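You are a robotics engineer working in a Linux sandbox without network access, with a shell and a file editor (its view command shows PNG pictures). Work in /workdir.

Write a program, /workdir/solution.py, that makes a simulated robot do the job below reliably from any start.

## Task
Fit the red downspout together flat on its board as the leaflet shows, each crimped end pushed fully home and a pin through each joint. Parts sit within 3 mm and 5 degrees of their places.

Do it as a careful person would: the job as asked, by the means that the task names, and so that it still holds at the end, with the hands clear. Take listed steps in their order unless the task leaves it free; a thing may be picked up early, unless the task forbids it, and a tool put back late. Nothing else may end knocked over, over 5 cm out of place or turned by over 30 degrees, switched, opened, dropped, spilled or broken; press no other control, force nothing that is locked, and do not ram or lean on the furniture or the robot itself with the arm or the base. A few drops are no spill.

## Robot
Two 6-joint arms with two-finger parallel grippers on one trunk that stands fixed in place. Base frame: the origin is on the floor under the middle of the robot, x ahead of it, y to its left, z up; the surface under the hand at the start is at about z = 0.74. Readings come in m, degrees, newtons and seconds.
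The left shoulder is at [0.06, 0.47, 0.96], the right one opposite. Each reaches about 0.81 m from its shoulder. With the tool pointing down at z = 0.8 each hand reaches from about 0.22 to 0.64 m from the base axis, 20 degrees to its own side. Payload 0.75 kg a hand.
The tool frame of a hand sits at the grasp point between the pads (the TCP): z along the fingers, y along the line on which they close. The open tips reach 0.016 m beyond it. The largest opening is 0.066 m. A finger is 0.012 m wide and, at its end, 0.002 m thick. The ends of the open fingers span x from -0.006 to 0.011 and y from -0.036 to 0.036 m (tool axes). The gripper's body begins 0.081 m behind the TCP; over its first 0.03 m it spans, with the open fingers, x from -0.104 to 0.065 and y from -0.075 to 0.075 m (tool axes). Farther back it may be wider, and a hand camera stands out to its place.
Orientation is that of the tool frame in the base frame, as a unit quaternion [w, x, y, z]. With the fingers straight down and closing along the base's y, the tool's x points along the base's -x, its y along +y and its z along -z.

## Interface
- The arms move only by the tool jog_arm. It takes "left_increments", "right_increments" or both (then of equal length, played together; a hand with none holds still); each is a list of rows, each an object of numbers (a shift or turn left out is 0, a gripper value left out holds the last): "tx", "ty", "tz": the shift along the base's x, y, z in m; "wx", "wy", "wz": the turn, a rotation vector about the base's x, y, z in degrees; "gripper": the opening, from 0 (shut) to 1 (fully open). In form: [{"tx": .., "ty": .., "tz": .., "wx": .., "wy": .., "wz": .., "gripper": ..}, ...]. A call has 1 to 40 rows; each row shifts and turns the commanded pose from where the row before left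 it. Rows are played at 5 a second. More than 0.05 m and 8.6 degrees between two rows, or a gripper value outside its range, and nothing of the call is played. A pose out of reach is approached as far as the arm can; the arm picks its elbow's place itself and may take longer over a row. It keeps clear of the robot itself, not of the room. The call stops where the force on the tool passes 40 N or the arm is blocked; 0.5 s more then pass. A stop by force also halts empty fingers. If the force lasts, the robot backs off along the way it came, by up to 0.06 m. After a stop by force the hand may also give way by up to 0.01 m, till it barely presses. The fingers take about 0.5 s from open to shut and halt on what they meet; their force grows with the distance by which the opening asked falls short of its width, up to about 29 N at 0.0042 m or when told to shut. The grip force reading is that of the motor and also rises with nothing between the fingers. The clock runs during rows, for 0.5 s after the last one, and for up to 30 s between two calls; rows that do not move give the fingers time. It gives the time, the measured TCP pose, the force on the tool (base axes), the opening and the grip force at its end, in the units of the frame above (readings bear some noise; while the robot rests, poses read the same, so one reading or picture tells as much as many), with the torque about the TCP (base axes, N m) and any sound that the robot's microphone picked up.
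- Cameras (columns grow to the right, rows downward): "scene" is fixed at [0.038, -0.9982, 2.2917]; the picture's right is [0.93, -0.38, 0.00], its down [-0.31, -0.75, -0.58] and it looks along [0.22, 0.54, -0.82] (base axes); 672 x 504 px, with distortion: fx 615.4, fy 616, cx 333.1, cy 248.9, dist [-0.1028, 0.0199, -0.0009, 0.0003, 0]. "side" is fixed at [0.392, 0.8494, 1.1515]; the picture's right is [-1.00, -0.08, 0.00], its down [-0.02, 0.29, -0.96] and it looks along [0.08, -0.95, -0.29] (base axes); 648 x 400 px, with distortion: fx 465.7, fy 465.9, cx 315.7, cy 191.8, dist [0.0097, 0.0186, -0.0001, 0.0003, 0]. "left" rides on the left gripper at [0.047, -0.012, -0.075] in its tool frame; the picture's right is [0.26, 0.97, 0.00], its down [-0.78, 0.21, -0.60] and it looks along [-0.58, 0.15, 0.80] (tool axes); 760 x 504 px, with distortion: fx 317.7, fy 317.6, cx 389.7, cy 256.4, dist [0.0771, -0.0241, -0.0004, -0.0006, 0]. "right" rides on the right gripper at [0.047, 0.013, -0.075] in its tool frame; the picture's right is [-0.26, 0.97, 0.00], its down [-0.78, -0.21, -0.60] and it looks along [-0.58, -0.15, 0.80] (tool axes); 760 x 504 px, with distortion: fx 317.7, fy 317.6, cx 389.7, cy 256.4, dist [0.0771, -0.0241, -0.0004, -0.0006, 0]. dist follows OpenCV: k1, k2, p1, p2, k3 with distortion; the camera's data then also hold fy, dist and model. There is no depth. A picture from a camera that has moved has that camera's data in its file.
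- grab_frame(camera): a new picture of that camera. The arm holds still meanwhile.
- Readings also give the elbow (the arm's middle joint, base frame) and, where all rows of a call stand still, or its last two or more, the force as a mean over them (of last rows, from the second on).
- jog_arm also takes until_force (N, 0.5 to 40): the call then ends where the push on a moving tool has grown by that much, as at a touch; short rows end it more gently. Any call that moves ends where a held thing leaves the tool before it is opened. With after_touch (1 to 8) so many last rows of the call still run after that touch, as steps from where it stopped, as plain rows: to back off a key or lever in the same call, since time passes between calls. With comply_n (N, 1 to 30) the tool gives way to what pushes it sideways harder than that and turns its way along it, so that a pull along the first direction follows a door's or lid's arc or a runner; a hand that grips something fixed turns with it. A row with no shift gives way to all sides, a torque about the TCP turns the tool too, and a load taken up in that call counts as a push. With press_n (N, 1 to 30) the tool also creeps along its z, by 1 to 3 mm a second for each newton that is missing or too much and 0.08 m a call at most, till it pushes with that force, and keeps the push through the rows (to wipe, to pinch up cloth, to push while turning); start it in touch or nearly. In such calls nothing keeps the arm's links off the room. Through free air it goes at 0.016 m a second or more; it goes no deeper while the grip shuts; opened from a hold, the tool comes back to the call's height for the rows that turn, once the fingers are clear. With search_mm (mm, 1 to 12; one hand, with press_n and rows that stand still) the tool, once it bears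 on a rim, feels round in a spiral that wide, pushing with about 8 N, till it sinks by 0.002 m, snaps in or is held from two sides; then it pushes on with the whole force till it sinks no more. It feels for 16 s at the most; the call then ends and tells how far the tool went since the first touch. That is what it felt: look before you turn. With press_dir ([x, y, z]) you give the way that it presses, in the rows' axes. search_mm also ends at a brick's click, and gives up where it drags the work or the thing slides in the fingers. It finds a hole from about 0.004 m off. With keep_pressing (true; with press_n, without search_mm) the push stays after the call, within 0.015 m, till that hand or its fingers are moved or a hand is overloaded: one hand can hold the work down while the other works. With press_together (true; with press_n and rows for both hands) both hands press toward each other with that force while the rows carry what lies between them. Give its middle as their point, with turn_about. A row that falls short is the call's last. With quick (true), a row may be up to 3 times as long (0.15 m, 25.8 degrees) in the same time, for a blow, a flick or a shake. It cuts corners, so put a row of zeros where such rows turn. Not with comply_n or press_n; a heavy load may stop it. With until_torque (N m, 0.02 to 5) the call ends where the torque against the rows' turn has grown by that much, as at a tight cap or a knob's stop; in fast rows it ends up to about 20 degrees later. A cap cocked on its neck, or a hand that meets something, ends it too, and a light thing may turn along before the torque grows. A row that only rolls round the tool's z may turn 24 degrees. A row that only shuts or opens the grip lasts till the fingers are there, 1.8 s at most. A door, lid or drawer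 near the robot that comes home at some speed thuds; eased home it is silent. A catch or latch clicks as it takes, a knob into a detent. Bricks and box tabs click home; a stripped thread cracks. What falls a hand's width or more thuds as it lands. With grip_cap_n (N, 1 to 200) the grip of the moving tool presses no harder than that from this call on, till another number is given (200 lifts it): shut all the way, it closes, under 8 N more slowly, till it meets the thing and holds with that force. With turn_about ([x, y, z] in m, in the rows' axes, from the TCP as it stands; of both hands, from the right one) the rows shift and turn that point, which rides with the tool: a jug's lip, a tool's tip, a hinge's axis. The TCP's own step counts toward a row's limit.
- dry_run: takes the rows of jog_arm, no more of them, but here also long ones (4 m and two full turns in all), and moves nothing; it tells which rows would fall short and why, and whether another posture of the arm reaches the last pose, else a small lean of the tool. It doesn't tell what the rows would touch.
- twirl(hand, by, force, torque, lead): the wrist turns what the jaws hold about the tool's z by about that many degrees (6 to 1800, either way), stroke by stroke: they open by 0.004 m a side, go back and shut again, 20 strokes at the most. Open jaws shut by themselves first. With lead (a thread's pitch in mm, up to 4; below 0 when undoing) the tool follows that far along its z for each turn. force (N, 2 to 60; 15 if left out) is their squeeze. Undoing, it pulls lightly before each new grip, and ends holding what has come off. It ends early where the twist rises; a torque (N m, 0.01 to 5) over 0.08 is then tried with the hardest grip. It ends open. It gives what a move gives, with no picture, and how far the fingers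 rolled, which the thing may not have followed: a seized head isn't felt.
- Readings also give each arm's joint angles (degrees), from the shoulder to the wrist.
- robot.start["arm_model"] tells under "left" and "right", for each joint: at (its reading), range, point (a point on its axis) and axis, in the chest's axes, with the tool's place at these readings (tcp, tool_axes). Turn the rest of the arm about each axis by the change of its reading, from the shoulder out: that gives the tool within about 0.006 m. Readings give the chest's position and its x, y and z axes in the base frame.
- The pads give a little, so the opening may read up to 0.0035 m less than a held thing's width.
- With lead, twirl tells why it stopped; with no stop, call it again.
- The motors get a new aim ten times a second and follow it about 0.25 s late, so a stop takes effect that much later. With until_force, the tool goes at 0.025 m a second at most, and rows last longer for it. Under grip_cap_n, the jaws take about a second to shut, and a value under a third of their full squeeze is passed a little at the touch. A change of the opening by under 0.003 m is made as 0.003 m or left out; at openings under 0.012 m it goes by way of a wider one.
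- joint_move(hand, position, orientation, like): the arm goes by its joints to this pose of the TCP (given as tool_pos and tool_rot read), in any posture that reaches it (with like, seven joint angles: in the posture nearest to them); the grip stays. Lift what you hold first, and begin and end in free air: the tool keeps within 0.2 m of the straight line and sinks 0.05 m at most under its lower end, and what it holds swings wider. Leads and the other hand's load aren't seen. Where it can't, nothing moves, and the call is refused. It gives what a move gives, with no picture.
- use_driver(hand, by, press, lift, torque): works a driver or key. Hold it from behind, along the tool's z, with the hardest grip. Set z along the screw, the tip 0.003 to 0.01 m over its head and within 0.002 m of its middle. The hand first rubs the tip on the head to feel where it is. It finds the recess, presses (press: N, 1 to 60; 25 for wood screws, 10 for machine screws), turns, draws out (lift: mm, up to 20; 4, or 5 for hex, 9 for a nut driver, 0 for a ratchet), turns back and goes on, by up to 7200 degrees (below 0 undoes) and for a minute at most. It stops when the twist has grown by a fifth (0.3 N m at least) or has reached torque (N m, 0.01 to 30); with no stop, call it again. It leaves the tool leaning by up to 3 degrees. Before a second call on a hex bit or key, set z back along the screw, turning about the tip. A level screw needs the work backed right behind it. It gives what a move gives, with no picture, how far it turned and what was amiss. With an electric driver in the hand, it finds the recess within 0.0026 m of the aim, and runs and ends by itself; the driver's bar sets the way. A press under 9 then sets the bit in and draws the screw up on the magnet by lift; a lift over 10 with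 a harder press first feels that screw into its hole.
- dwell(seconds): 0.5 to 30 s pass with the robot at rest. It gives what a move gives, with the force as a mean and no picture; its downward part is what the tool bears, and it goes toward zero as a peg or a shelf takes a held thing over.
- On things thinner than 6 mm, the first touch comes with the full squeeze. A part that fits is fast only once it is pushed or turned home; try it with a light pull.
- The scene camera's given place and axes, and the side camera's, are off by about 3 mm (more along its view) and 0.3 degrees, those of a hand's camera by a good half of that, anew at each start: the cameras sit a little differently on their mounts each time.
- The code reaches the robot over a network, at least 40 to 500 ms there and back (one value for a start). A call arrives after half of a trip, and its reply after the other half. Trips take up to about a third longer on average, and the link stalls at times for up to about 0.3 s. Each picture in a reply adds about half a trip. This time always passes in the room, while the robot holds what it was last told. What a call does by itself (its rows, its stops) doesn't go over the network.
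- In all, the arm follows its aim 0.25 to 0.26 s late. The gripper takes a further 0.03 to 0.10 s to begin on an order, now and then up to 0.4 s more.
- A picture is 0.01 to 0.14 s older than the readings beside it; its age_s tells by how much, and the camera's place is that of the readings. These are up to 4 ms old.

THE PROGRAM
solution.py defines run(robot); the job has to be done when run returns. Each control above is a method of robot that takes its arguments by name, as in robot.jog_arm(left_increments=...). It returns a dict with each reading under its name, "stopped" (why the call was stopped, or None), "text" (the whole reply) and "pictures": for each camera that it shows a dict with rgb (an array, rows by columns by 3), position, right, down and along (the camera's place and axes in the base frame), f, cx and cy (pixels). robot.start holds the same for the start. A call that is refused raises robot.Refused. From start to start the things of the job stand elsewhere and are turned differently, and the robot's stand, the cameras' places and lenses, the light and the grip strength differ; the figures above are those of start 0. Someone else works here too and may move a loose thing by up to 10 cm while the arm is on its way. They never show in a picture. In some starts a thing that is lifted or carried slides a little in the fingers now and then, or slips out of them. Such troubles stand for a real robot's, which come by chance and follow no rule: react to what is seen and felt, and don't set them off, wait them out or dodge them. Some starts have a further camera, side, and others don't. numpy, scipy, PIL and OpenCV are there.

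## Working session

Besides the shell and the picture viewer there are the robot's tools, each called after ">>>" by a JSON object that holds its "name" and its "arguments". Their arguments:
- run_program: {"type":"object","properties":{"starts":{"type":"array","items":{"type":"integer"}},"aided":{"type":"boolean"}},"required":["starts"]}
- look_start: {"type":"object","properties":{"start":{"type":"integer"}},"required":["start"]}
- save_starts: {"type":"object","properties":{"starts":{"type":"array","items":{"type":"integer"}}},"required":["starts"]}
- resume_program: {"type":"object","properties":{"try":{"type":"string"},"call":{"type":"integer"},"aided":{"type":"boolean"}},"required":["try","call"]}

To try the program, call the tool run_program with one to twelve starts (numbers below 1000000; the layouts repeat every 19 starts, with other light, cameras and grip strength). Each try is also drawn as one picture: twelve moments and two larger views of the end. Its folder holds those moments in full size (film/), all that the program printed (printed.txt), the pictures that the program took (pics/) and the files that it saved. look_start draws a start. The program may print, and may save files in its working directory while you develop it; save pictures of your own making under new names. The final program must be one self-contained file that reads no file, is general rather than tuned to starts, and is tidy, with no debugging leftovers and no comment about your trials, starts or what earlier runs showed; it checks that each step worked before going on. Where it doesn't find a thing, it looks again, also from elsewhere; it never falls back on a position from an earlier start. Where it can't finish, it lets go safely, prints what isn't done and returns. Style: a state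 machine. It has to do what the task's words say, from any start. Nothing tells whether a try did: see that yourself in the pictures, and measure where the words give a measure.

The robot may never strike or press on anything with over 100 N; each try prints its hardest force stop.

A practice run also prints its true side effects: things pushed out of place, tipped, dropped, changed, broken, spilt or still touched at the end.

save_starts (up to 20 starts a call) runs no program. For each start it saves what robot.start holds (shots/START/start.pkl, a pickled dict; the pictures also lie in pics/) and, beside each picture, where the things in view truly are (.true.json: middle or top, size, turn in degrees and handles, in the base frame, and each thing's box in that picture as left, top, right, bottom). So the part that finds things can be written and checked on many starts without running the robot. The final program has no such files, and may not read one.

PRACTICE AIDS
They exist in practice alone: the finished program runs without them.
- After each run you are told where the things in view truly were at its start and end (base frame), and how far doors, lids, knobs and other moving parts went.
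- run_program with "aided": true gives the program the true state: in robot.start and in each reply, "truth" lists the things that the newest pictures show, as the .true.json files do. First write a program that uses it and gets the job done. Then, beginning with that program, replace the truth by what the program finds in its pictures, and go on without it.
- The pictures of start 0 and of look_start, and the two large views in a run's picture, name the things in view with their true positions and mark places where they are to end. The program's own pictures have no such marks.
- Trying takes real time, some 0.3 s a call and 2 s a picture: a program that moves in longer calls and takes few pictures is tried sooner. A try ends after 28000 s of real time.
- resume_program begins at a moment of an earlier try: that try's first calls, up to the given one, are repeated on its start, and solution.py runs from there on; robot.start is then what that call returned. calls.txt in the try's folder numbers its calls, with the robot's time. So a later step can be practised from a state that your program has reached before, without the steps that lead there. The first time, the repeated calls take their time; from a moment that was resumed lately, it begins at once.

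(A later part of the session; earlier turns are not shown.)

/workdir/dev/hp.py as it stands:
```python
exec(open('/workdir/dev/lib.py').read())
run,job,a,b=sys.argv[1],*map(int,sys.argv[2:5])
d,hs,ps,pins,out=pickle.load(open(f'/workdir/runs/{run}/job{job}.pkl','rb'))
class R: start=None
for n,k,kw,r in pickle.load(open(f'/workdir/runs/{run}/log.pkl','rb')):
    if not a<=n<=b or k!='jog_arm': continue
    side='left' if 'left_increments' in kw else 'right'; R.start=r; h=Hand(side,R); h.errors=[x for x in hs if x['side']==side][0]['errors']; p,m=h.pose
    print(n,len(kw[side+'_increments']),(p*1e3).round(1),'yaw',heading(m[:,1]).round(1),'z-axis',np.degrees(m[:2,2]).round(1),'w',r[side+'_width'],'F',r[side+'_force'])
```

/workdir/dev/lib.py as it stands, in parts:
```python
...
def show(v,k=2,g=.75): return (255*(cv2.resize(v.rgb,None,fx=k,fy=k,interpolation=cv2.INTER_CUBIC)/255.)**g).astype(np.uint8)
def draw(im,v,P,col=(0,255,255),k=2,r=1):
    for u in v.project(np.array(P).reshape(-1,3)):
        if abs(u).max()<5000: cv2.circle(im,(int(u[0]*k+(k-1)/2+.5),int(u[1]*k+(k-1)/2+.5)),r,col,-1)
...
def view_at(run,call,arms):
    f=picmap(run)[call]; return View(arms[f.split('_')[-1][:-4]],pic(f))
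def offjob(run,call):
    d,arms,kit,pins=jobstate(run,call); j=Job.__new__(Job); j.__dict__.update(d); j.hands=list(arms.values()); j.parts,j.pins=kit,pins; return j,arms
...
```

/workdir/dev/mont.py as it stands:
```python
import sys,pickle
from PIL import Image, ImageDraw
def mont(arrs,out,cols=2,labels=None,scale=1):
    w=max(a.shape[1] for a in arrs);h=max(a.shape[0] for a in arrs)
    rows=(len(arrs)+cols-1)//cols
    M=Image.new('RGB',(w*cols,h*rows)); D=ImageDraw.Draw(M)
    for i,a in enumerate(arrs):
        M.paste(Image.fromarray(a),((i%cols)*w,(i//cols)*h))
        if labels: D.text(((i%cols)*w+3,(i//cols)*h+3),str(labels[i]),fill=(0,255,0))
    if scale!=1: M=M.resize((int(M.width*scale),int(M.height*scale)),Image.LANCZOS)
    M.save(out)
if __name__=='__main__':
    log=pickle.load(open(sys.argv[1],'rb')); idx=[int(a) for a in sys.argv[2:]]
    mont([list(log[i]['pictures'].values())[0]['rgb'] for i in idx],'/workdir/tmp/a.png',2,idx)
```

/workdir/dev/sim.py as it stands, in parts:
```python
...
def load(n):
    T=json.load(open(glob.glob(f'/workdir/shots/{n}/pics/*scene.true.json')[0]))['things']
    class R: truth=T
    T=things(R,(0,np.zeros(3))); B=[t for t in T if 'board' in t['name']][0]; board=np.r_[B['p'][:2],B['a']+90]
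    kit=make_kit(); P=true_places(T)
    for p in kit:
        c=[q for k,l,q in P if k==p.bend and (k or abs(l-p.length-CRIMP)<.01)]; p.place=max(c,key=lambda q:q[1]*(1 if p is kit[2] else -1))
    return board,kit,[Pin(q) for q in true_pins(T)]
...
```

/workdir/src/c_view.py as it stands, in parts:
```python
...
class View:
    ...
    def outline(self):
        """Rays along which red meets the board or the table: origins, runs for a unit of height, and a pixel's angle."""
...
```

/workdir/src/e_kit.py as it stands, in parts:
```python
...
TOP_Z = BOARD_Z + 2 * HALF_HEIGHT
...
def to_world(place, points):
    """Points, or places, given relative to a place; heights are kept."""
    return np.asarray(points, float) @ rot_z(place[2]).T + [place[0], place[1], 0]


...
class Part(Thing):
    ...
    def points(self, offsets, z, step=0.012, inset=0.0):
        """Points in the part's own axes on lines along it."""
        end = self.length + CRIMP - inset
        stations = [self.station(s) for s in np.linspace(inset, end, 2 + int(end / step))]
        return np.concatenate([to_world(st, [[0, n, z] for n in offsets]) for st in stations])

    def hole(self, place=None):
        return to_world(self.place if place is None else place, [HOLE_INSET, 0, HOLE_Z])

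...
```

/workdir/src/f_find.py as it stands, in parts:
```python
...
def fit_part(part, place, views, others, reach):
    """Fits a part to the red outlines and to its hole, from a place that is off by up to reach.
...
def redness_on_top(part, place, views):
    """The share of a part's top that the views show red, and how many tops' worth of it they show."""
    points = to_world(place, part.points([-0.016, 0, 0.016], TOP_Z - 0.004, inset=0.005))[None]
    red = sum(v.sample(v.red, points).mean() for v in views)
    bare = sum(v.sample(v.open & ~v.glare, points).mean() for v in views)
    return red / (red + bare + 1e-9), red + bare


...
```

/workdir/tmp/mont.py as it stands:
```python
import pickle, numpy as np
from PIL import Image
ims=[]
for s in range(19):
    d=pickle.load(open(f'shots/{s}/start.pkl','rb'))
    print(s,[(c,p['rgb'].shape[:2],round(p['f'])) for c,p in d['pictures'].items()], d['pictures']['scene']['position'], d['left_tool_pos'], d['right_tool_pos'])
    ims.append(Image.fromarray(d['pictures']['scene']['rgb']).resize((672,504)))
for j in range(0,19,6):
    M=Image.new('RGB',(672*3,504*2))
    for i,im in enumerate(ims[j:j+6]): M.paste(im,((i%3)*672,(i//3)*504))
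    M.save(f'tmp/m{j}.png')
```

View /workdir/start0/pics/000_scene.png

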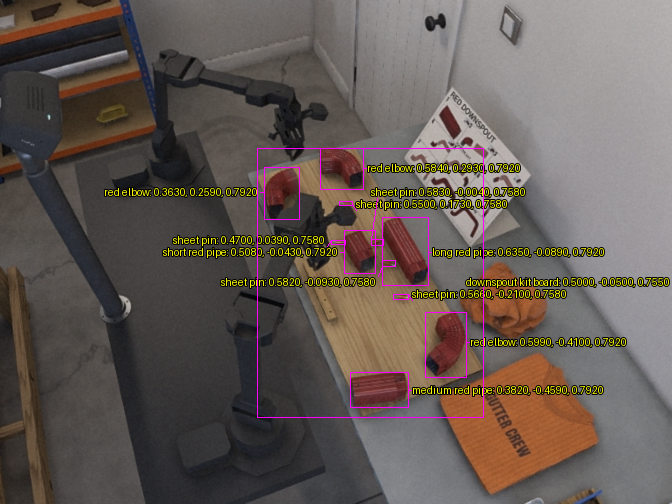

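```bash
cd /workdir; cat > dev/y1.py <<'E'
exec(open('/workdir/dev/lib.py').read())
ims=[];names=[]
for run,job,call,idx in [('028_start100',268,272,1),('028_start101',181,183,1),('028_start108',144,147,1),('028_start109',None,720,1)]:
    if job is None: job=max(int(f.split('job')[-1][:-4]) for f in glob.glob(f'runs/{run}/job*.pkl') if int(f.split('job')[-1][:-4])<call)
    j,arms=offjob(run,job); v=view_at(run,call,arms); p=j.parts[idx]
    print(run,job,fit_part(p,p.place,[v],[o for o in j.parts if o is not p],.006),len(v.outline()[0]),redness_on_top(p,p.place,[v]))
    im=show(v,1); o,s,_=v.outline(); draw(im,v,o+(0.8-o[:,2:])*s,(0,255,0),1,0)
    draw(im,v,to_world(p.place,p.points([-.0285,.0285],TOP_Z-.012)),(0,255,255),1,1); draw(im,v,[p.hole()],(255,255,0),1,2)
    ims.append(im); names.append(run)
mont(ims,'tmp/a.png',2,names,1)
E
python dev/y1.py
```

```text
028_start100 268 (array([  0.4403,  -0.095 , 319.5138]), np.float64(-65.79167469718256), 0) 198 (np.float32(0.96097565), np.float32(0.94907403))
028_start101 181 (array([  0.4894,   0.0486, 187.265 ]), np.float64(-120.20307482788658), 0) 238 (np.float32(1.0), np.float32(0.7407407))
028_start108 144 (array([  0.4609,  -0.1336, 319.3036]), np.float64(-251.34970791820288), 0) 362 (np.float32(0.95995), np.float32(0.9247685))
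028_start109 718 (array([  0.5198,   0.1612, 343.3749]), np.float64(12.843540440060025), 0) 1110 (np.float32(1.0), np.float32(0.8518519))
```

View /workdir/tmp/a.png

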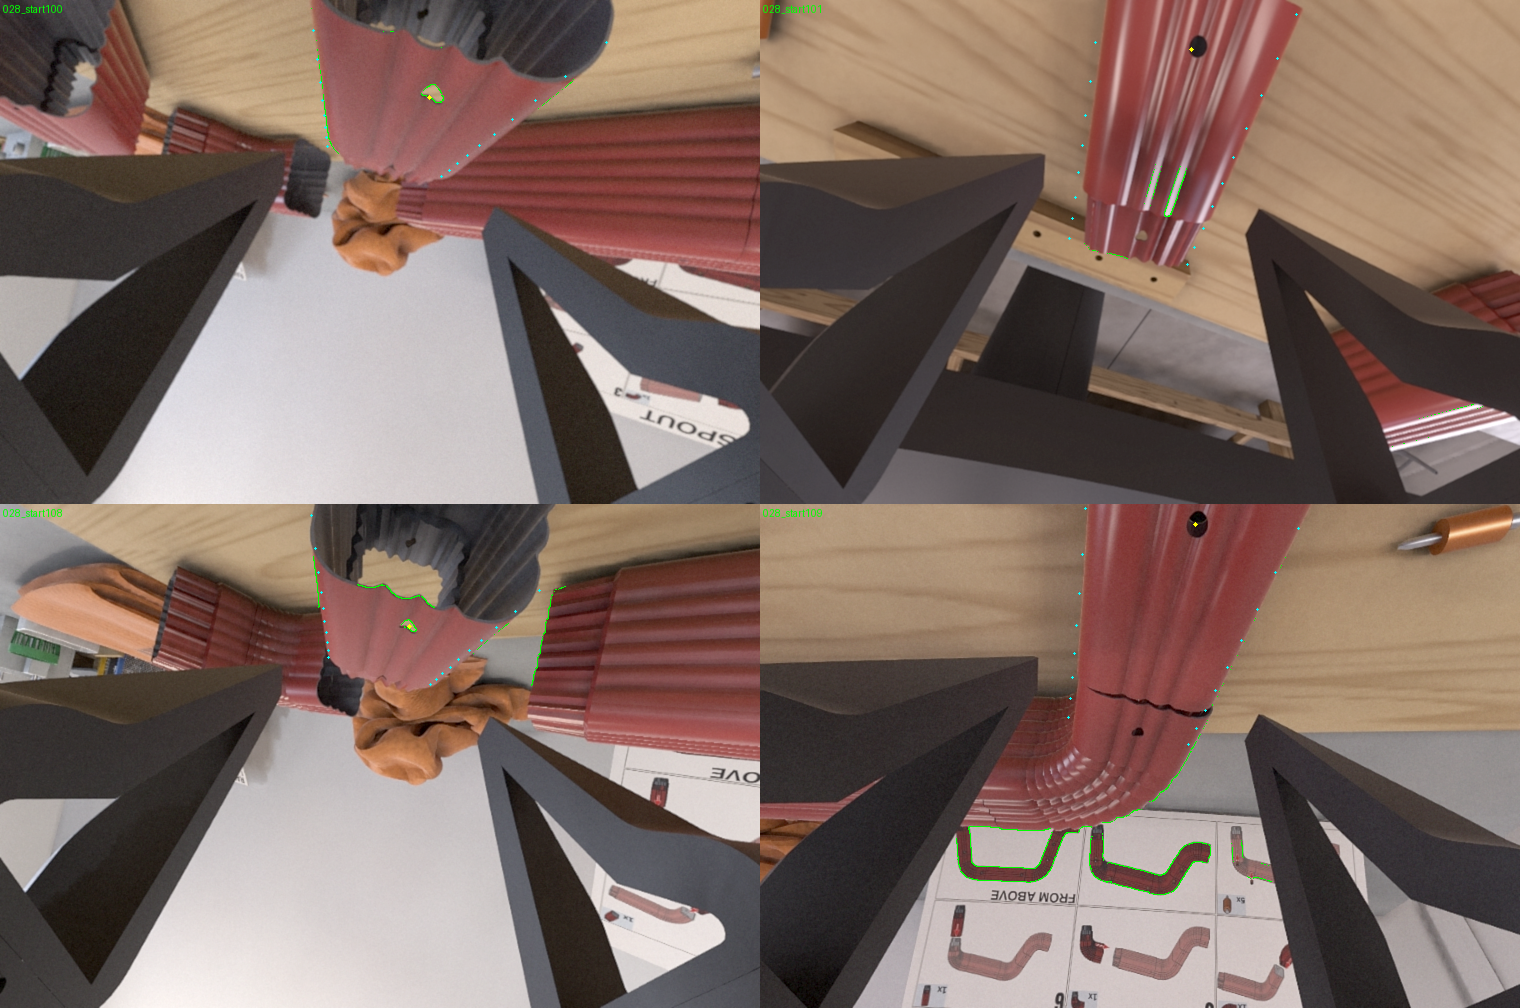

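```bash
cd /workdir; cat > dev/y2.py <<'E'
exec(open('/workdir/dev/lib.py').read())
ims=[];names=[]
for run,job,call,idx,row,c0,c1 in [('028_start101',181,183,1,100,325,345),('028_start109',718,720,1,100,312,332)]:
    j,arms=offjob(run,job); v=view_at(run,call,arms); p=j.parts[idx]
    print(run,v.arm.tint)
    print(v.rgb[row,c0:c1].T); print(v.redness[row,c0:c1].round(2)); print(v.yellowness[row,c0:c1].round(2)); print(v.red[row,c0:c1]*1); print(v.wood[row,c0:c1]*1);print(v.ground[row,c0:c1]*1)
    m=np.zeros(v.rgb.shape,np.uint8); m[v.red]=(200,0,0); m[v.ground]=(100,100,200); m[v.wood]=(200,200,0)
    ims+= [show(v,1),m]; names+=[run,'']
mont(ims,'tmp/a.png',2,names,1)
E
python dev/y2.py
```

```text
028_start101 (np.float32(0.25273895), np.float32(0.28825235), np.float32(5.0773277))
[[109 107 104 102 103 105 107 111 121 127 123 119 119 118 118 117 117 117 118 118]
 [ 79  78  75  73  75  76  76  76  76  70  58  48  45  43  41  41  40  40  41  42]
 [ 57  56  55  52  54  54  55  55  57  53  43  36  35  34  34  34  34  35  37  38]]
[0.06 0.06 0.06 0.06 0.06 0.07 0.09 0.14 0.22 0.33 0.47 0.6  0.68 0.73 0.76 0.78 0.79 0.78 0.76 0.74]
[ 0.02  0.02  0.02  0.03  0.03  0.03  0.02  0.01 -0.   -0.01 -0.01 -0.02 -0.05 -0.07 -0.1  -0.12 -0.14 -0.16 -0.18 -0.19]
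[0 0 0 0 0 0 0 0 0 0 1 1 1 1 1 1 1 1 1 1]
[0 0 0 0 0 0 0 0 0 0 0 0 0 0 0 0 0 0 0 0]
[0 0 0 0 0 0 0 0 0 0 0 0 0 0 0 0 0 0 0 0]
028_start109 (np.float32(0.23234725), np.float32(0.2939675), np.float32(5.0181203))
[[105 104 106 104 102 101 104 100 105 119 126 117 120 119 115 114 116 114 113 113]
 [ 79  79  81  81  78  77  77  74  75  79  73  55  54  50  46  43  44  43  44  44]
 [ 63  62  61  62  61  59  60  57  58  62  59  44  46  43  40  38  41  41  45  45]]
[0.04 0.04 0.03 0.03 0.03 0.04 0.05 0.07 0.11 0.19 0.31 0.44 0.55 0.62 0.66 0.69 0.71 0.7  0.69 0.68]
[-0.05 -0.05 -0.04 -0.04 -0.04 -0.04 -0.04 -0.04 -0.04 -0.06 -0.08 -0.1  -0.13 -0.15 -0.16 -0.18 -0.21 -0.24 -0.27 -0.28]
[0 0 0 0 0 0 0 0 0 0 1 1 1 1 1 1 1 1 1 1]
[0 0 0 0 0 0 0 0 0 0 0 0 0 0 0 0 0 0 0 0]
[0 0 0 0 0 0 0 0 0 0 0 0 0 0 0 0 0 0 0 0]
```

View /workdir/tmp/a.png

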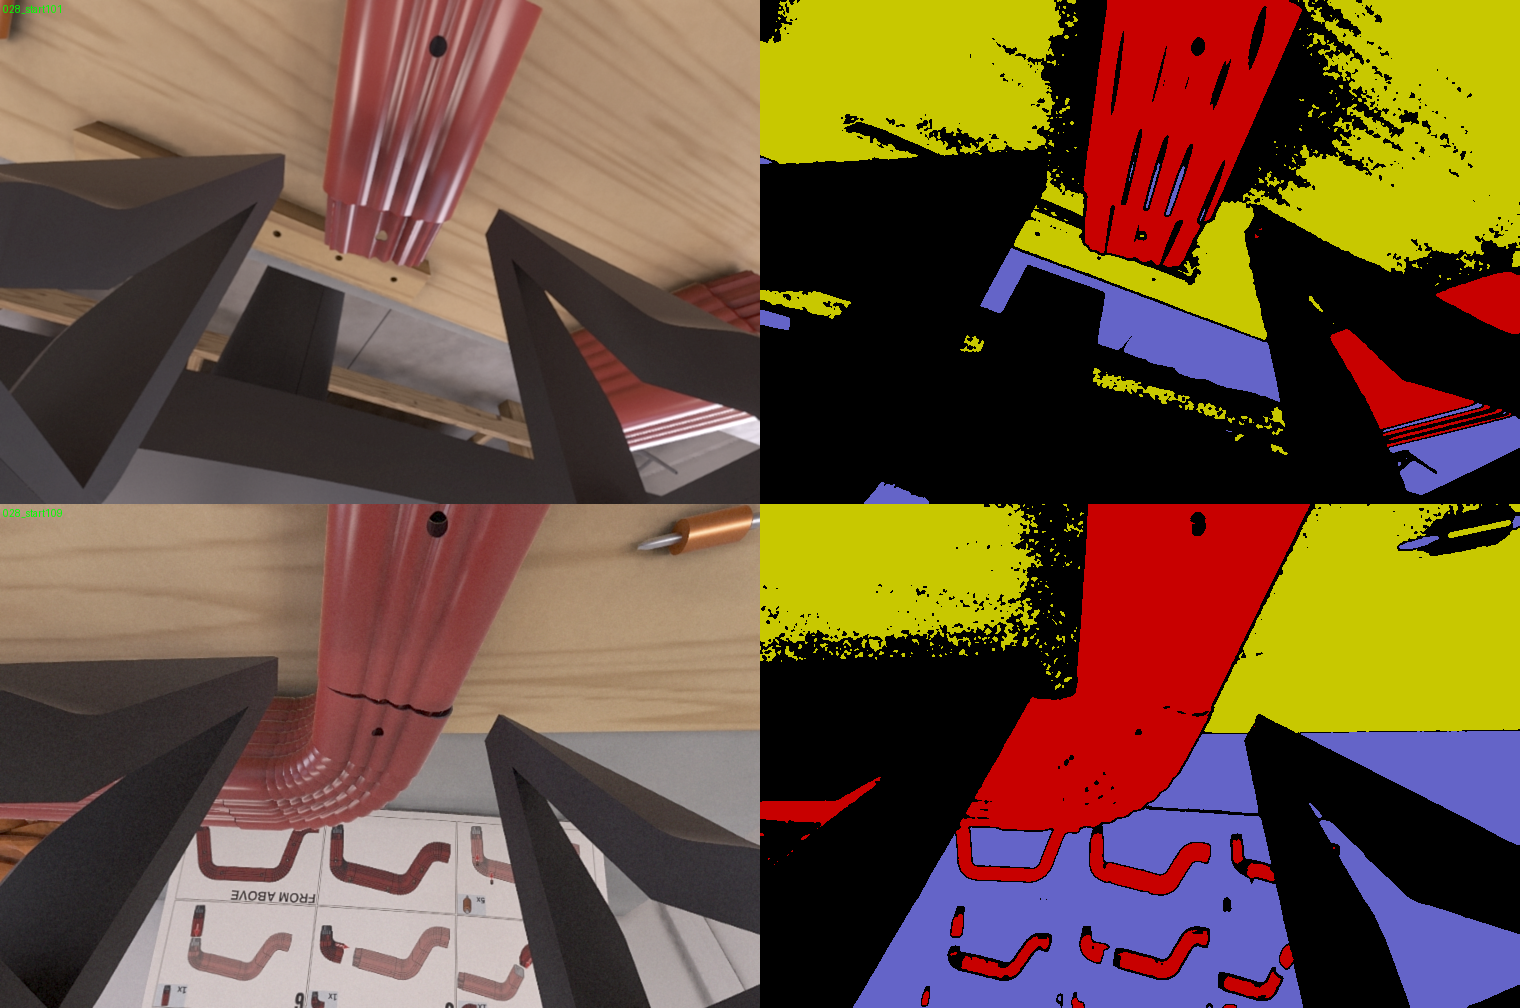

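```bash
cd /workdir; python dev/hp.py 028_start100 122 124 139; echo; python dev/hp.py 028_start100 202 206 220; echo; python dev/hp.py 028_start101 87 89 102; echo;  python dev/hp.py 028_start108 99 101 118; python - <<'E'
import pickle
for n,k,kw,r in pickle.load(open('/workdir/runs/028_start100/log.pkl','rb')):
    if n==124: print(r['truth'][:3])
E
```

```text
125 5 [577.1 129.3 853.6] yaw 73.6 z-axis [23.3 -6.7] w 0.0659 F [0.7, -0.1, -0.4]
126 9 [575.1 130.4 809.7] yaw 73.9 z-axis [23.2 -6.8] w 0.0659 F [-5.7, 3.2, 0.3]
127 2 [575.6 129.7 810.3] yaw 73.9 z-axis [23.4 -6.9] w 0.0562 F [1.5, -1.5, 1.0]
128 6 [575.5 125.4 811.9] yaw 74.5 z-axis [23.5 -6.6] w 0.0562 F [4.5, -2.6, -0.6]
129 4 [574.5 125.1 811.5] yaw 74.3 z-axis [23.3 -6.8] w 0.0562 F [-4.3, 3.1, -0.6]
130 4 [574.9 125.3 812.6] yaw 74.5 z-axis [23.4 -6.3] w 0.0564 F [-2.0, 2.4, -0.5]
131 4 [575.3 123.1 813.1] yaw 74.3 z-axis [23.5 -6.9] w 0.0564 F [-2.6, 1.9, -1.6]
132 8 [576.4 101.2 811.6] yaw 74.7 z-axis [23.5 -6.8] w 0.0564 F [-2.8, 2.7, -0.7]
133 4 [573.8  98.4 811.3] yaw 74.2 z-axis [23.5 -6.8] w 0.0564 F [3.5, -2.9, -0.4]
134 6 [574.6  88.6 811. ] yaw 74.3 z-axis [23.7 -6.9] w 0.0564 F [3.6, -2.0, 0.1]
135 4 [574.3  87.8 812.8] yaw 74.0 z-axis [23.3 -6.9] w 0.0564 F [-0.7, 0.7, -1.0]
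136 4 [573.8  89.7 809.7] yaw 74.4 z-axis [23.4 -6.6] w 0.0564 F [3.3, -2.3, -1.2]
137 4 [573.1  90.3 809.9] yaw 74.6 z-axis [23.3 -6.5] w 0.0564 F [-5.5, 3.2, -1.0]
138 2 [573.   90.4 809.9] yaw 74.7 z-axis [23.2 -6.4] w 0.0659 F [2.6, -2.2, -0.2]
139 10 [573.9  90.8 866.5] yaw 74.4 z-axis [23.4 -6.4] w 0.0659 F [-2.1, 1.5, -1.7]

207 5 [575.4  88.4 850.8] yaw -106.4 z-axis [23.2 -6.5] w 0.0659 F [-4.8, 4.3, -1.5]
208 4 [576.8  90.4 850. ] yaw -106.0 z-axis [23.1 -6.6] w 0.0659 F [-3.1, 2.5, -0.8]
209 4 [577.1  90.4 851.6] yaw -106.1 z-axis [23.2 -6.7] w 0.0659 F [3.1, -2.9, -2.1]
210 4 [576.7  91.3 851.7] yaw -106.0 z-axis [23.1 -6.5] w 0.0659 F [-0.9, 1.6, -2.0]
211 9 [577.9  90.4 813.2] yaw -105.6 z-axis [23.6 -6.7] w 0.0659 F [-3.6, 3.0, 0.1]
212 2 [579.1  89.9 813.7] yaw -105.8 z-axis [24.  -6.8] w 0.0564 F [2.5, -0.6, 0.6]
213 6 [582.4  80.9 820.1] yaw -105.4 z-axis [24.6 -6.9] w 0.0564 F [5.3, -3.6, -1.1]
214 4 [579.4  79.2 817.2] yaw -105.5 z-axis [23.9 -6.8] w 0.0564 F [-0.2, 1.1, -0.9]
215 6 [579.   71.  817.2] yaw -105.1 z-axis [23.7 -6.4] w 0.0564 F [-7.5, 6.9, -0.5]
216 4 [579.2  69.1 813.8] yaw -105.7 z-axis [23.9 -6.9] w 0.0564 F [-3.9, 2.8, 0.2]
217 4 [579.5  69.8 813.9] yaw -105.6 z-axis [23.9 -6.7] w 0.0564 F [0.4, 0.0, -1.3]
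218 4 [580.3  69.3 814.1] yaw -105.7 z-axis [24.1 -6.8] w 0.0564 F [4.5, -2.8, -0.6]
219 2 [580.2  69.4 814. ] yaw -105.7 z-axis [24.  -6.7] w 0.0659 F [0.1, 0.8, 1.0]
220 9 [579.1  70.1 872.2] yaw -105.9 z-axis [24.1 -7. ] w 0.0659 F [6.6, -6.2, 0.0]

90 5 [562.  305.5 853.6] yaw 74.7 z-axis [0.1 0. ] w 0.066 F [-5.7, 1.7, -0.9]
91 9 [562.4 304.9 810.3] yaw 74.7 z-axis [ 0.2 -0.2] w 0.066 F [-6.6, 2.3, 1.2]
92 2 [563.8 304.7 810.5] yaw 74.8 z-axis [ 0.5 -0.2] w 0.0564 F [3.0, -0.4, 2.1]
93 7 [565.  300.5 812.5] yaw 74.7 z-axis [ 0.5 -0.4] w 0.0564 F [-5.8, 1.9, -0.6]
94 4 [565.6 299.9 812.9] yaw 75.2 z-axis [0.6 0.1] w 0.0564 F [-5.8, 2.2, -1.3]
95 8 [566.9 277.4 813.5] yaw 75.3 z-axis [0.6 0.1] w 0.0564 F [-7.8, 2.8, -1.0]
96 4 [566.6 275.9 810.7] yaw 74.7 z-axis [ 0.7 -0.5] w 0.0564 F [4.7, -1.5, 0.4]
97 6 [565.9 263.9 811.8] yaw 74.9 z-axis [ 0.6 -0.4] w 0.0564 F [-0.6, 0.1, -1.0]
98 4 [566.1 263.6 811.3] yaw 74.8 z-axis [ 0.7 -0.4] w 0.0564 F [6.8, -1.9, -0.7]
99 4 [564.4 264.3 810.5] yaw 74.8 z-axis [ 0.4 -0.3] w 0.0564 F [9.2, -3.5, -0.2]
100 4 [564.6 264.3 810.5] yaw 74.8 z-axis [ 0.4 -0.3] w 0.0564 F [8.2, -3.8, 0.3]
101 2 [564.9 264.1 810.5] yaw 74.8 z-axis [ 0.6 -0.4] w 0.066 F [6.0, -2.4, -0.5]
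102 9 [564.2 263.7 869.8] yaw 74.8 z-axis [ 0.4 -0.6] w 0.066 F [6.3, -2.1, 0.1]

102 5 [538.7 199.2 852.9] yaw 75.4 z-axis [-0.2  0.2] w 0.066 F [-6.7, 3.2, -1.2]
103 4 [538.1 193.  854.4] yaw 75.1 z-axis [ 0.2 -0.4] w 0.066 F [-2.1, 1.1, -1.3]
104 4 [539.9 196.2 854.1] yaw 75.1 z-axis [ 0.2 -0.1] w 0.066 F [4.3, -3.3, 0.1]
105 4 [538.9 197.6 852.9] yaw 75.5 z-axis [-0.   0.2] w 0.066 F [-1.3, 2.0, -0.5]
106 9 [539.5 196.5 806.2] yaw 75.4 z-axis [0.1 0. ] w 0.066 F [6.5, -3.6, -0.5]
107 2 [539.  196.3 806.3] yaw 75.4 z-axis [-0.  0.] w 0.0564 F [7.7, -4.1, 1.2]
108 7 [535.6 190.1 808.2] yaw 76.0 z-axis [-0.2  0.4] w 0.0564 F [-9.6, 5.0, 0.2]
109 4 [537.  188.5 806.4] yaw 75.6 z-axis [-0.1 -0.1] w 0.0564 F [2.2, -1.5, -0.2]
110 4 [537.1 188.6 806.4] yaw 75.6 z-axis [-0.  0.] w 0.0564 F [7.5, -3.6, -0.4]
111 4 [536.6 188.8 806.4] yaw 75.6 z-axis [-0.1  0.1] w 0.0564 F [4.4, -2.5, -0.8]
112 8 [536.7 166.  806.9] yaw 75.8 z-axis [-0.2  0.1] w 0.0564 F [-5.2, 3.9, -1.2]
113 4 [538.2 162.3 809.3] yaw 75.7 z-axis [ 0.3 -0.3] w 0.0564 F [4.0, -2.8, -0.7]
114 6 [536.5 155.1 809.3] yaw 75.7 z-axis [-0.2 -0. ] w 0.0564 F [-5.9, 4.4, -0.8]
115 4 [536.7 155.  807.1] yaw 75.7 z-axis [-0.1  0.3] w 0.0564 F [-9.5, 6.1, -2.4]
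116 4 [537.3 154.8 807.3] yaw 75.7 z-axis [0.1 0.2] w 0.0564 F [-0.5, 0.3, -0.6]
117 2 [537.6 155.  807.4] yaw 75.8 z-axis [0.1 0.2] w 0.066 F [-4.6, 2.6, 0.3]
118 9 [538.4 152.2 863.4] yaw 75.8 z-axis [0.3 0. ] w 0.066 F [10.9, -7.2, -0.5]
[{'name': 'red elbow', 'centre': [0.384, 0.283, 0.792], 'size': [0.13, 0.129, 0.08], 'yaw': 143.0, 'tilt': 0, 'foot_top_z': [0.752, 0.832]}, {'name': 'short red pipe', 'centre': [0.492, -0.14, 0.792], 'size': [0.098, 0.057, 0.08], 'yaw': -108.0, 'tilt': 0, 'foot_top_z': [0.752, 0.832]}, {'name': 'red elbow', 'centre': [0.61, 0.089, 0.792], 'size': [0.13, 0.129, 0.08], 'yaw': -15.0, 'tilt': 180, 'foot_top_z': [0.752, 0.832]}]
```

```bash
cd /workdir; for n in 102 103 104 105 106 107 109; do echo "=== $n"; grep -A4 -E "PUSH" runs/028_start$n/printed.txt | grep -E "PUSH|seam|held|TROUBLE" | cut -c1-150; done
```

```text
=== 102
165 [707s] PUSH A left lean0 tw0 tilt0 w57/66 lift0.0 cost4.5 [  0.51    0.185 344.383]->[  0.508   0.145 343.969]
     held 171 [-0.1 -0.  -2.6] [-0.1  0.3 -0. ] 0.0568
193 [824s] PUSH A left lean0 tw0 tilt0 w57/66 lift0.0 cost4.6 [  0.508   0.143 344.332]->[  0.507   0.127 344.655]
     held 201 [ 1.5 -0.   2.3] [ 0.  -0.4 -0. ] 0.0564
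235 [958s] PUSH S left lean0 tw0 tilt0 w57/66 lift0.0 cost0.2 [  0.399   0.152 345.927]->[  0.438   0.143 345.556]
     held 241 [ 0.7  0.  -0.4] [-0.2 -0.3  0. ] 0.0561
286 [1116s] PUSH B left lean12 tw0 tilt0 w57/66 lift0.0 cost2.0 [  0.335   0.248 270.562]->[  0.372   0.242 270.528]
     held 292 [0.3 1.1 0.7] [ 0.1 -0.   0. ] 0.0561
310 [1200s] PUSH B left lean12 tw0 tilt0 w57/66 lift0.0 cost3.3 [  0.373   0.24  271.171]->[  0.373   0.238 271.677]
     held 318 [-0.1 -0.4 -1. ] [-0.   0.1  0. ] 0.0561
359 [1320s] PUSH C right lean-25 tw0 tilt-0 w57/66 lift0.0 cost2.5 [  0.588  -0.175 269.393]->[  0.587  -0.138 267.363]
     held 366 [-1.6  0.  -0.7] [0.  0.1 0. ] 0.0564
400 [1433s] PUSH M right lean0 tw0 tilt0 w57/66 lift0.0 cost0.1 [  0.474  -0.243 192.578]->[  0.516  -0.237 192.753]
     held 408 [-1.1 -0.  -0.9] [0.  0.1 0. ] 0.0561
431 [1510s] PUSH M right lean0 tw0 tilt0 w57/66 lift0.0 cost0.1 [  0.518  -0.237 192.505]->[  0.519  -0.236 192.656]
     held 439 [-0.5 -0.   2. ] [-0.1  0.  -0. ] 0.0561
457 [1564s] PUSH M right lean0 tw0 tilt0 w57/66 lift0.0 cost0.1 [  0.52   -0.236 192.587]->[  0.52   -0.236 192.314]
     held 465 [-1.6  0.   1. ] [0.  0.4 0. ] 0.0561
482 [1614s] PUSH C right lean-25 tw0 tilt-0 w57/66 lift0.0 cost3.9 [  0.595  -0.138 267.227]->[  0.593  -0.137 269.827]
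     held 490 [-0.6  0.   7.7] [0.3 0.1 0. ] 0.0568
502 [1672s] PUSH C right lean-25 tw0 tilt-0 w57/66 lift0.0 cost3.8 [  0.591  -0.138 270.493]->[  0.59   -0.136 268.637]
     held 507 [0.6 0.  0.3] [0.1 0.1 0. ] 0.0564
557 [1839s] PUSH A left lean12 tw0 tilt0 w57/66 lift0.0 cost7.7 [  0.514   0.127 344.926]->[  0.517   0.128 343.085]
     held 563 [1.1 0.  0.9] [0.1 0.  0. ] 0.0561
579 [1898s] PUSH S left lean12 tw0 tilt0 w57/66 lift0.0 cost1.7 [  0.444   0.142 346.733]->[  0.45    0.146 342.926]
     held 584 [-0.4  0.   0.3] [ 0.1 -0.1 -0. ] 0.0558
606 [1964s] PUSH B left lean12 tw0 tilt0 w57/66 lift0.0 cost3.2 [  0.381   0.245 271.325]->[  0.388   0.249 267.928]
     held 611 [0.2 0.6 0.7] [-0.  -0.2  0. ] 0.0561
681 [2174s] PUSH S left lean12 tw0 tilt0 w57/66 lift0.0 cost2.0 [  0.454   0.145 342.37 ]->[  0.456   0.145 342.827]
     held 686 [0.1 0.  0.2] [-0.1 -0.   0. ] 0.0558
732 [2321s] PUSH B left lean12 tw0 tilt0 w57/66 lift0.0 cost3.3 [  0.391   0.247 268.566]->[  0.392   0.247 268.314]
     held 738 [0.4 1.6 0.8] [ 0.1 -0.2  0. ] 0.0561
792 [2514s] PUSH M right lean0 tw0 tilt0 w57/66 lift0.0 cost0.1 [  0.519  -0.236 193.532]->[  0.523  -0.236 194.741]
     held 799 [-0.7 -0.   1.9] [0.1 0.2 0. ] 0.0561
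=== 103
85 [441s] PUSH A left lean25 tw0 tilt0 w57/66 lift0.0 cost5.0 [  0.564   0.15  344.727]->[  0.562   0.11  345.652]
     held 93 [ 0.3 -0.   5. ] [-0.3 -0.6  0. ] 0.0561
  !! TROUBLE 115 the hole in the long pipe is not where it should be
168 [721s] PUSH A left lean25 tw0 tilt0 w57/66 lift0.0 cost5.0 [  0.564   0.109 345.626]->[  0.565   0.093 345.775]
     held 178 [ 0.9 -0.   2.9] [ 0.1 -0.4 -0. ] 0.0563
192 [823s] PUSH A left lean25 tw0 tilt0 w57/66 lift0.0 cost5.1 [  0.565   0.089 346.402]->[  0.568   0.09  345.205]
     held 200 [-0.1 -0.   4.1] [-0.3 -0.4  0. ] 0.0563
255 [1047s] PUSH S left lean12 tw0 tilt0 w57/66 lift0.0 cost0.4 [  0.463   0.115 344.584]->[  0.5     0.105 345.723]
     held 261 [ 1.7 -0.   0.6] [ 0.1 -0.3 -0. ] 0.0559
  !! TROUBLE 283 the second elbow is not where it was
374 [1376s] PUSH S left lean25 tw0 tilt0 w57/66 lift0.0 cost0.6 [  0.508   0.138 337.277]->[  0.542   0.122 336.962]
     held 382 [1.1 0.  0.3] [-0.1 -0.4  0. ] 0.0559
406 [1467s] PUSH S left lean25 tw0 tilt0 w57/66 lift0.0 cost0.6 [  0.544   0.122 336.566]->[  0.559   0.12  334.09 ]
     held 414 [ 1.2 -0.   2.3] [-0.3 -0.4  0. ] 0.0559
447 [1571s] PUSH B left lean12 tw0 tilt0 w57/66 lift0.0 cost2.1 [   0.482    0.249 -101.417]->[  0.516   0.232 258.503]
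     held 455 [-0.1 -0.3  0.3] [-0.1 -0.  -0. ] 0.0561
473 [1646s] PUSH B left lean12 tw0 tilt0 w57/66 lift0.0 cost3.3 [  0.518   0.23  259.285]->[  0.518   0.228 259.907]
     held 481 [0.3 1.2 0.6] [ 0.5 -0.1 -0. ] 0.0561
511 [1769s] PUSH S left lean25 tw0 tilt0 w57/66 lift0.0 cost3.4 [  0.568   0.117 334.22 ]->[  0.571   0.12  332.684]
     held 516 [ 0.   0.  -1.5] [-0.1  0.4 -0. ] 0.0559
=== 104
98 [537s] PUSH A left lean0 tw0 tilt0 w57/66 lift0.0 cost4.5 [  0.51    0.188 344.296]->[  0.508   0.148 344.059]
     held 103 [-0.3  0.  -1. ] [0.1 0.2 0. ] 0.0565
172 [819s] PUSH A left lean0 tw0 tilt0 w57/66 lift0.0 cost4.6 [  0.509   0.147 343.711]->[  0.506   0.129 344.977]
     held 180 [ 2. -0.  1.] [ 0.  -0.3 -0. ] 0.0565
212 [965s] PUSH S left lean0 tw0 tilt0 w57/66 lift0.0 cost0.2 [  0.401   0.155 344.201]->[  0.44    0.145 344.575]
     held 220 [1.  0.  2.5] [-0.1 -0.2  0. ] 0.056
238 [1058s] PUSH S left lean0 tw0 tilt0 w57/66 lift0.0 cost0.3 [  0.441   0.146 344.374]->[  0.443   0.146 344.148]
     held 243 [1.4 0.  0.2] [-0.2 -0.3  0. ] 0.0562
261 [1134s] PUSH S left lean0 tw0 tilt0 w57/66 lift0.0 cost0.3 [  0.446   0.148 343.232]->[  0.448   0.149 342.33 ]
     held 266 [ 2.1 -0.   0.3] [-0.  -0.4  0. ] 0.056
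297 [1247s] PUSH B left lean12 tw0 tilt0 w57/66 lift0.0 cost2.0 [  0.35    0.262 267.496]->[  0.387   0.252 267.787]
     held 303 [-0.1 -0.3  1.2] [ 0.1 -0.   0. ] 0.0562
341 [1374s] PUSH C right lean-12 tw0 tilt-0 w57/66 lift0.0 cost2.5 [  0.59   -0.176 268.384]->[  0.587  -0.138 267.967]
     held 346 [ 0.1 -0.  -0.9] [-0.2 -0.1  0. ] 0.0565
383 [1504s] PUSH A left lean12 tw0 tilt0 w57/66 lift0.0 cost8.0 [  0.518   0.138 342.932]->[  0.523   0.14  340.798]
     held 392 [0.2 0.  0.5] [-0.1 -0.2  0. ] 0.0563
412 [1582s] PUSH A left lean12 tw0 tilt0 w57/66 lift0.0 cost7.6 [  0.52    0.137 341.111]->[  0.52    0.134 341.234]
     held 418 [ 1.3 -0.   0.8] [-0.1 -0.1  0. ] 0.0563
437 [1657s] PUSH C right lean-25 tw0 tilt-0 w57/66 lift0.0 cost3.8 [  0.584  -0.136 268.51 ]->[  0.583  -0.132 266.179]
     held 445 [-1.7  0.   3.3] [0.1 0.4 0. ] 0.0565
476 [1776s] PUSH M right lean0 tw0 tilt0 w57/66 lift0.0 cost0.1 [  0.466  -0.231 189.273]->[  0.506  -0.226 190.552]
     held 481 [ 0.8 -0.  -0.8] [ 0.3 -0.2 -0. ] 0.0562
565 [2038s] PUSH S left lean12 tw0 tilt0 w57/66 lift0.0 cost1.9 [  0.452   0.154 343.557]->[  0.456   0.158 340.556]
     held 570 [-0.2 -0.  -0.6] [-0.1 -0.1  0. ] 0.056
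=== 105
104 [512s] PUSH A left lean25 tw0 tilt0 w57/66 lift0.0 cost5.0 [  0.56    0.141 343.75 ]->[  0.556   0.104 344.63 ]
     held 111 [-1.2 -0.  -0.8] [-0.   0.4 -0. ] 0.0563
129 [595s] PUSH A left lean25 tw0 tilt0 w57/66 lift0.0 cost5.0 [  0.556   0.102 344.633]->[  0.558   0.099 343.78 ]
     held 138 [ 1.6 -0.   6. ] [-0.1 -0.3  0. ] 0.0565
150 [665s] PUSH A left lean25 tw0 tilt0 w57/66 lift0.0 cost5.0 [  0.557   0.097 344.455]->[  0.557   0.094 344.473]
     held 158 [-0.5 -0.   1.5] [0.1 0.1 0. ] 0.0563
191 [806s] PUSH S left lean12 tw0 tilt0 w57/66 lift0.0 cost0.4 [  0.452   0.116 344.239]->[  0.49    0.108 344.58 ]
     held 199 [ 1.8 -0.   0.6] [ 0.5 -0.1 -0. ] 0.0559
  !! TROUBLE 218 the hole in the second elbow is not where it should be
=== 106
91 [505s] PUSH A left lean25 tw0 tilt0 w57/66 lift0.0 cost3.3 [  0.509   0.241 344.595]->[  0.506   0.2   344.287]
     held 99 [-0.2  0.9  9.8] [-0.1 -0.8 -0. ] 0.0562
196 [885s] PUSH S left lean0 tw0 tilt0 w57/66 lift0.0 cost0.2 [  0.4     0.231 -16.541]->[  0.437   0.218 344.083]
     held 204 [-0.5 -0.   0.9] [-0.1  0.2 -0. ] 0.056
237 [1031s] PUSH B left lean12 tw0 tilt0 w57/66 lift0.0 cost2.0 [  0.339   0.327 270.009]->[  0.373   0.319 269.25 ]
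     held 244 [0.3 1.2 0.2] [-0.1  0.   0. ] 0.0562
284 [1185s] PUSH C right lean-35 tw0 tilt0 w57/66 lift0.0 cost3.1 [  0.584  -0.105 268.574]->[  0.584  -0.063 269.574]
     held 292 [ 2.1 -0.   0.1] [ 0.1 -0.1 -0. ] 0.0566
329 [1331s] PUSH M right lean0 tw0 tilt0 w57/66 lift0.0 cost0.1 [  0.478  -0.172 195.255]->[  0.518  -0.163 194.874]
     held 334 [-0.9 -0.  -1.9] [-0.3  0.1 -0. ] 0.056
368 [1450s] PUSH A left lean25 tw0 tilt0 w57/66 lift0.0 cost5.0 [  0.509   0.201 346.162]->[  0.504   0.196 349.456]
     held 376 [ 0.1 -0.2  1.7] [-0.4 -0.3 -0. ] 0.0562
400 [1541s] PUSH S left lean12 tw0 tilt0 w57/66 lift0.0 cost1.9 [  0.433   0.21  346.387]->[  0.437   0.205 349.947]
     held 406 [1.8 0.  0.9] [ 0. -0. -0.] 0.056
424 [1602s] PUSH B left lean12 tw0 tilt0 w57/66 lift0.0 cost3.0 [  0.365   0.304 272.577]->[  0.365   0.301 274.17 ]
     held 429 [0.  0.1 0.3] [ 0.  -0.1  0. ] 0.0562
441 [1648s] PUSH B left lean12 tw0 tilt0 w57/66 lift0.0 cost2.9 [  0.365   0.302 274.425]->[  0.368   0.301 274.687]
     held 447 [ 0.   0.  -1.1] [ 0.1 -0.   0. ] 0.0562
482 [1762s] PUSH M right lean0 tw0 tilt0 w57/66 lift0.0 cost0.1 [  0.51   -0.18  200.599]->[  0.551  -0.165 198.54 ]
     held 487 [-0.7  0.   1.2] [-0.1  0.1 -0. ] 0.056
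607 [2149s] PUSH B left lean12 tw0 tilt0 w57/66 lift0.0 cost3.3 [  0.37    0.302 274.965]->[  0.374   0.303 273.639]
     held 612 [-0.  -0.1 -0.5] [-0.1 -0.1 -0. ] 0.0562
=== 107
=== 109
104 [514s] PUSH A left lean12 tw0 tilt0 w57/66 lift0.0 cost4.7 [  0.554   0.193 344.482]->[  0.555   0.153 344.367]
     held 110 [ 0.7 -0.  -1.6] [0.1 0.2 0. ] 0.0564
128 [590s] PUSH A left lean12 tw0 tilt0 w57/66 lift0.0 cost4.8 [  0.556   0.15  344.056]->[  0.551   0.151 346.009]
     held 136 [ 1.8 -0.   2.1] [-0.1 -0.5  0. ] 0.0561
167 [697s] PUSH S left lean0 tw0 tilt0 w57/66 lift0.0 cost0.2 [  0.446   0.173 345.512]->[  0.483   0.163 346.264]
     held 175 [-2.6  0.   0.9] [-0.1  0.3 -0. ] 0.0558
215 [861s] PUSH B left lean12 tw0 tilt0 w57/66 lift0.0 cost2.0 [  0.375   0.27  272.031]->[  0.413   0.261 271.877]
     held 220 [0.4 1.4 0.9] [ 0.5 -0.3  0. ] 0.0561
326 [1194s] PUSH S left lean0 tw0 tilt0 w57/66 lift0.0 cost0.4 [  0.513   0.159 344.251]->[  0.516   0.163 341.218]
     held 334 [ 1.5 -0.   2.9] [-0.1 -0.3  0. ] 0.0558
401 [1365s] PUSH B left lean12 tw0 tilt0 w57/66 lift0.0 cost2.0 [  0.418   0.28  266.081]->[  0.456   0.267 266.692]
     held 406 [-0.1 -0.2  0.9] [ 0.2 -0.3  0. ] 0.0561
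581 [1835s] PUSH C right lean-35 tw0 tilt0 w57/66 lift0.0 cost3.1 [  0.627  -0.179 261.164]->[  0.633  -0.137 262.033]
     held 587 [0.5 0.  1.2] [ 0.1 -0.  -0. ] 0.0564
609 [1907s] PUSH A left lean25 tw0 tilt0 w57/66 lift0.0 cost8.8 [  0.585   0.141 340.246]->[  0.591   0.14  337.267]
     held 616 [-1.4  0.  -2.1] [-0.1  0.1 -0. ] 0.0561
635 [1980s] PUSH C right lean0 tw0 tilt0 w57/66 lift0.0 cost4.4 [  0.635  -0.137 260.388]->[  0.634  -0.131 261.95 ]
     held 643 [-0.6  2.4  2.3] [ 0.3  0.2 -0. ] 0.0561
675 [2081s] PUSH M right lean0 tw0 tilt0 w57/66 lift0.0 cost0.1 [  0.517  -0.221 187.608]->[  0.557  -0.219 186.809]
     held 681 [-1.9  0.   0.2] [0.  0.1 0. ] 0.0558
718 [2194s] PUSH S left lean12 tw0 tilt0 w57/66 lift0.0 cost1.9 [  0.52    0.162 342.339]->[  0.523   0.164 341.237]
  !! TROUBLE 720 the short pipe is not where it was
TRUE seams [ 1.1 -1.2 -1. ] [ 2.1  0.7 -1. ] [2.5 1.7 2. ] [ 1.1  1.2 -2. ] [16.1 -2.  -2. ]
```

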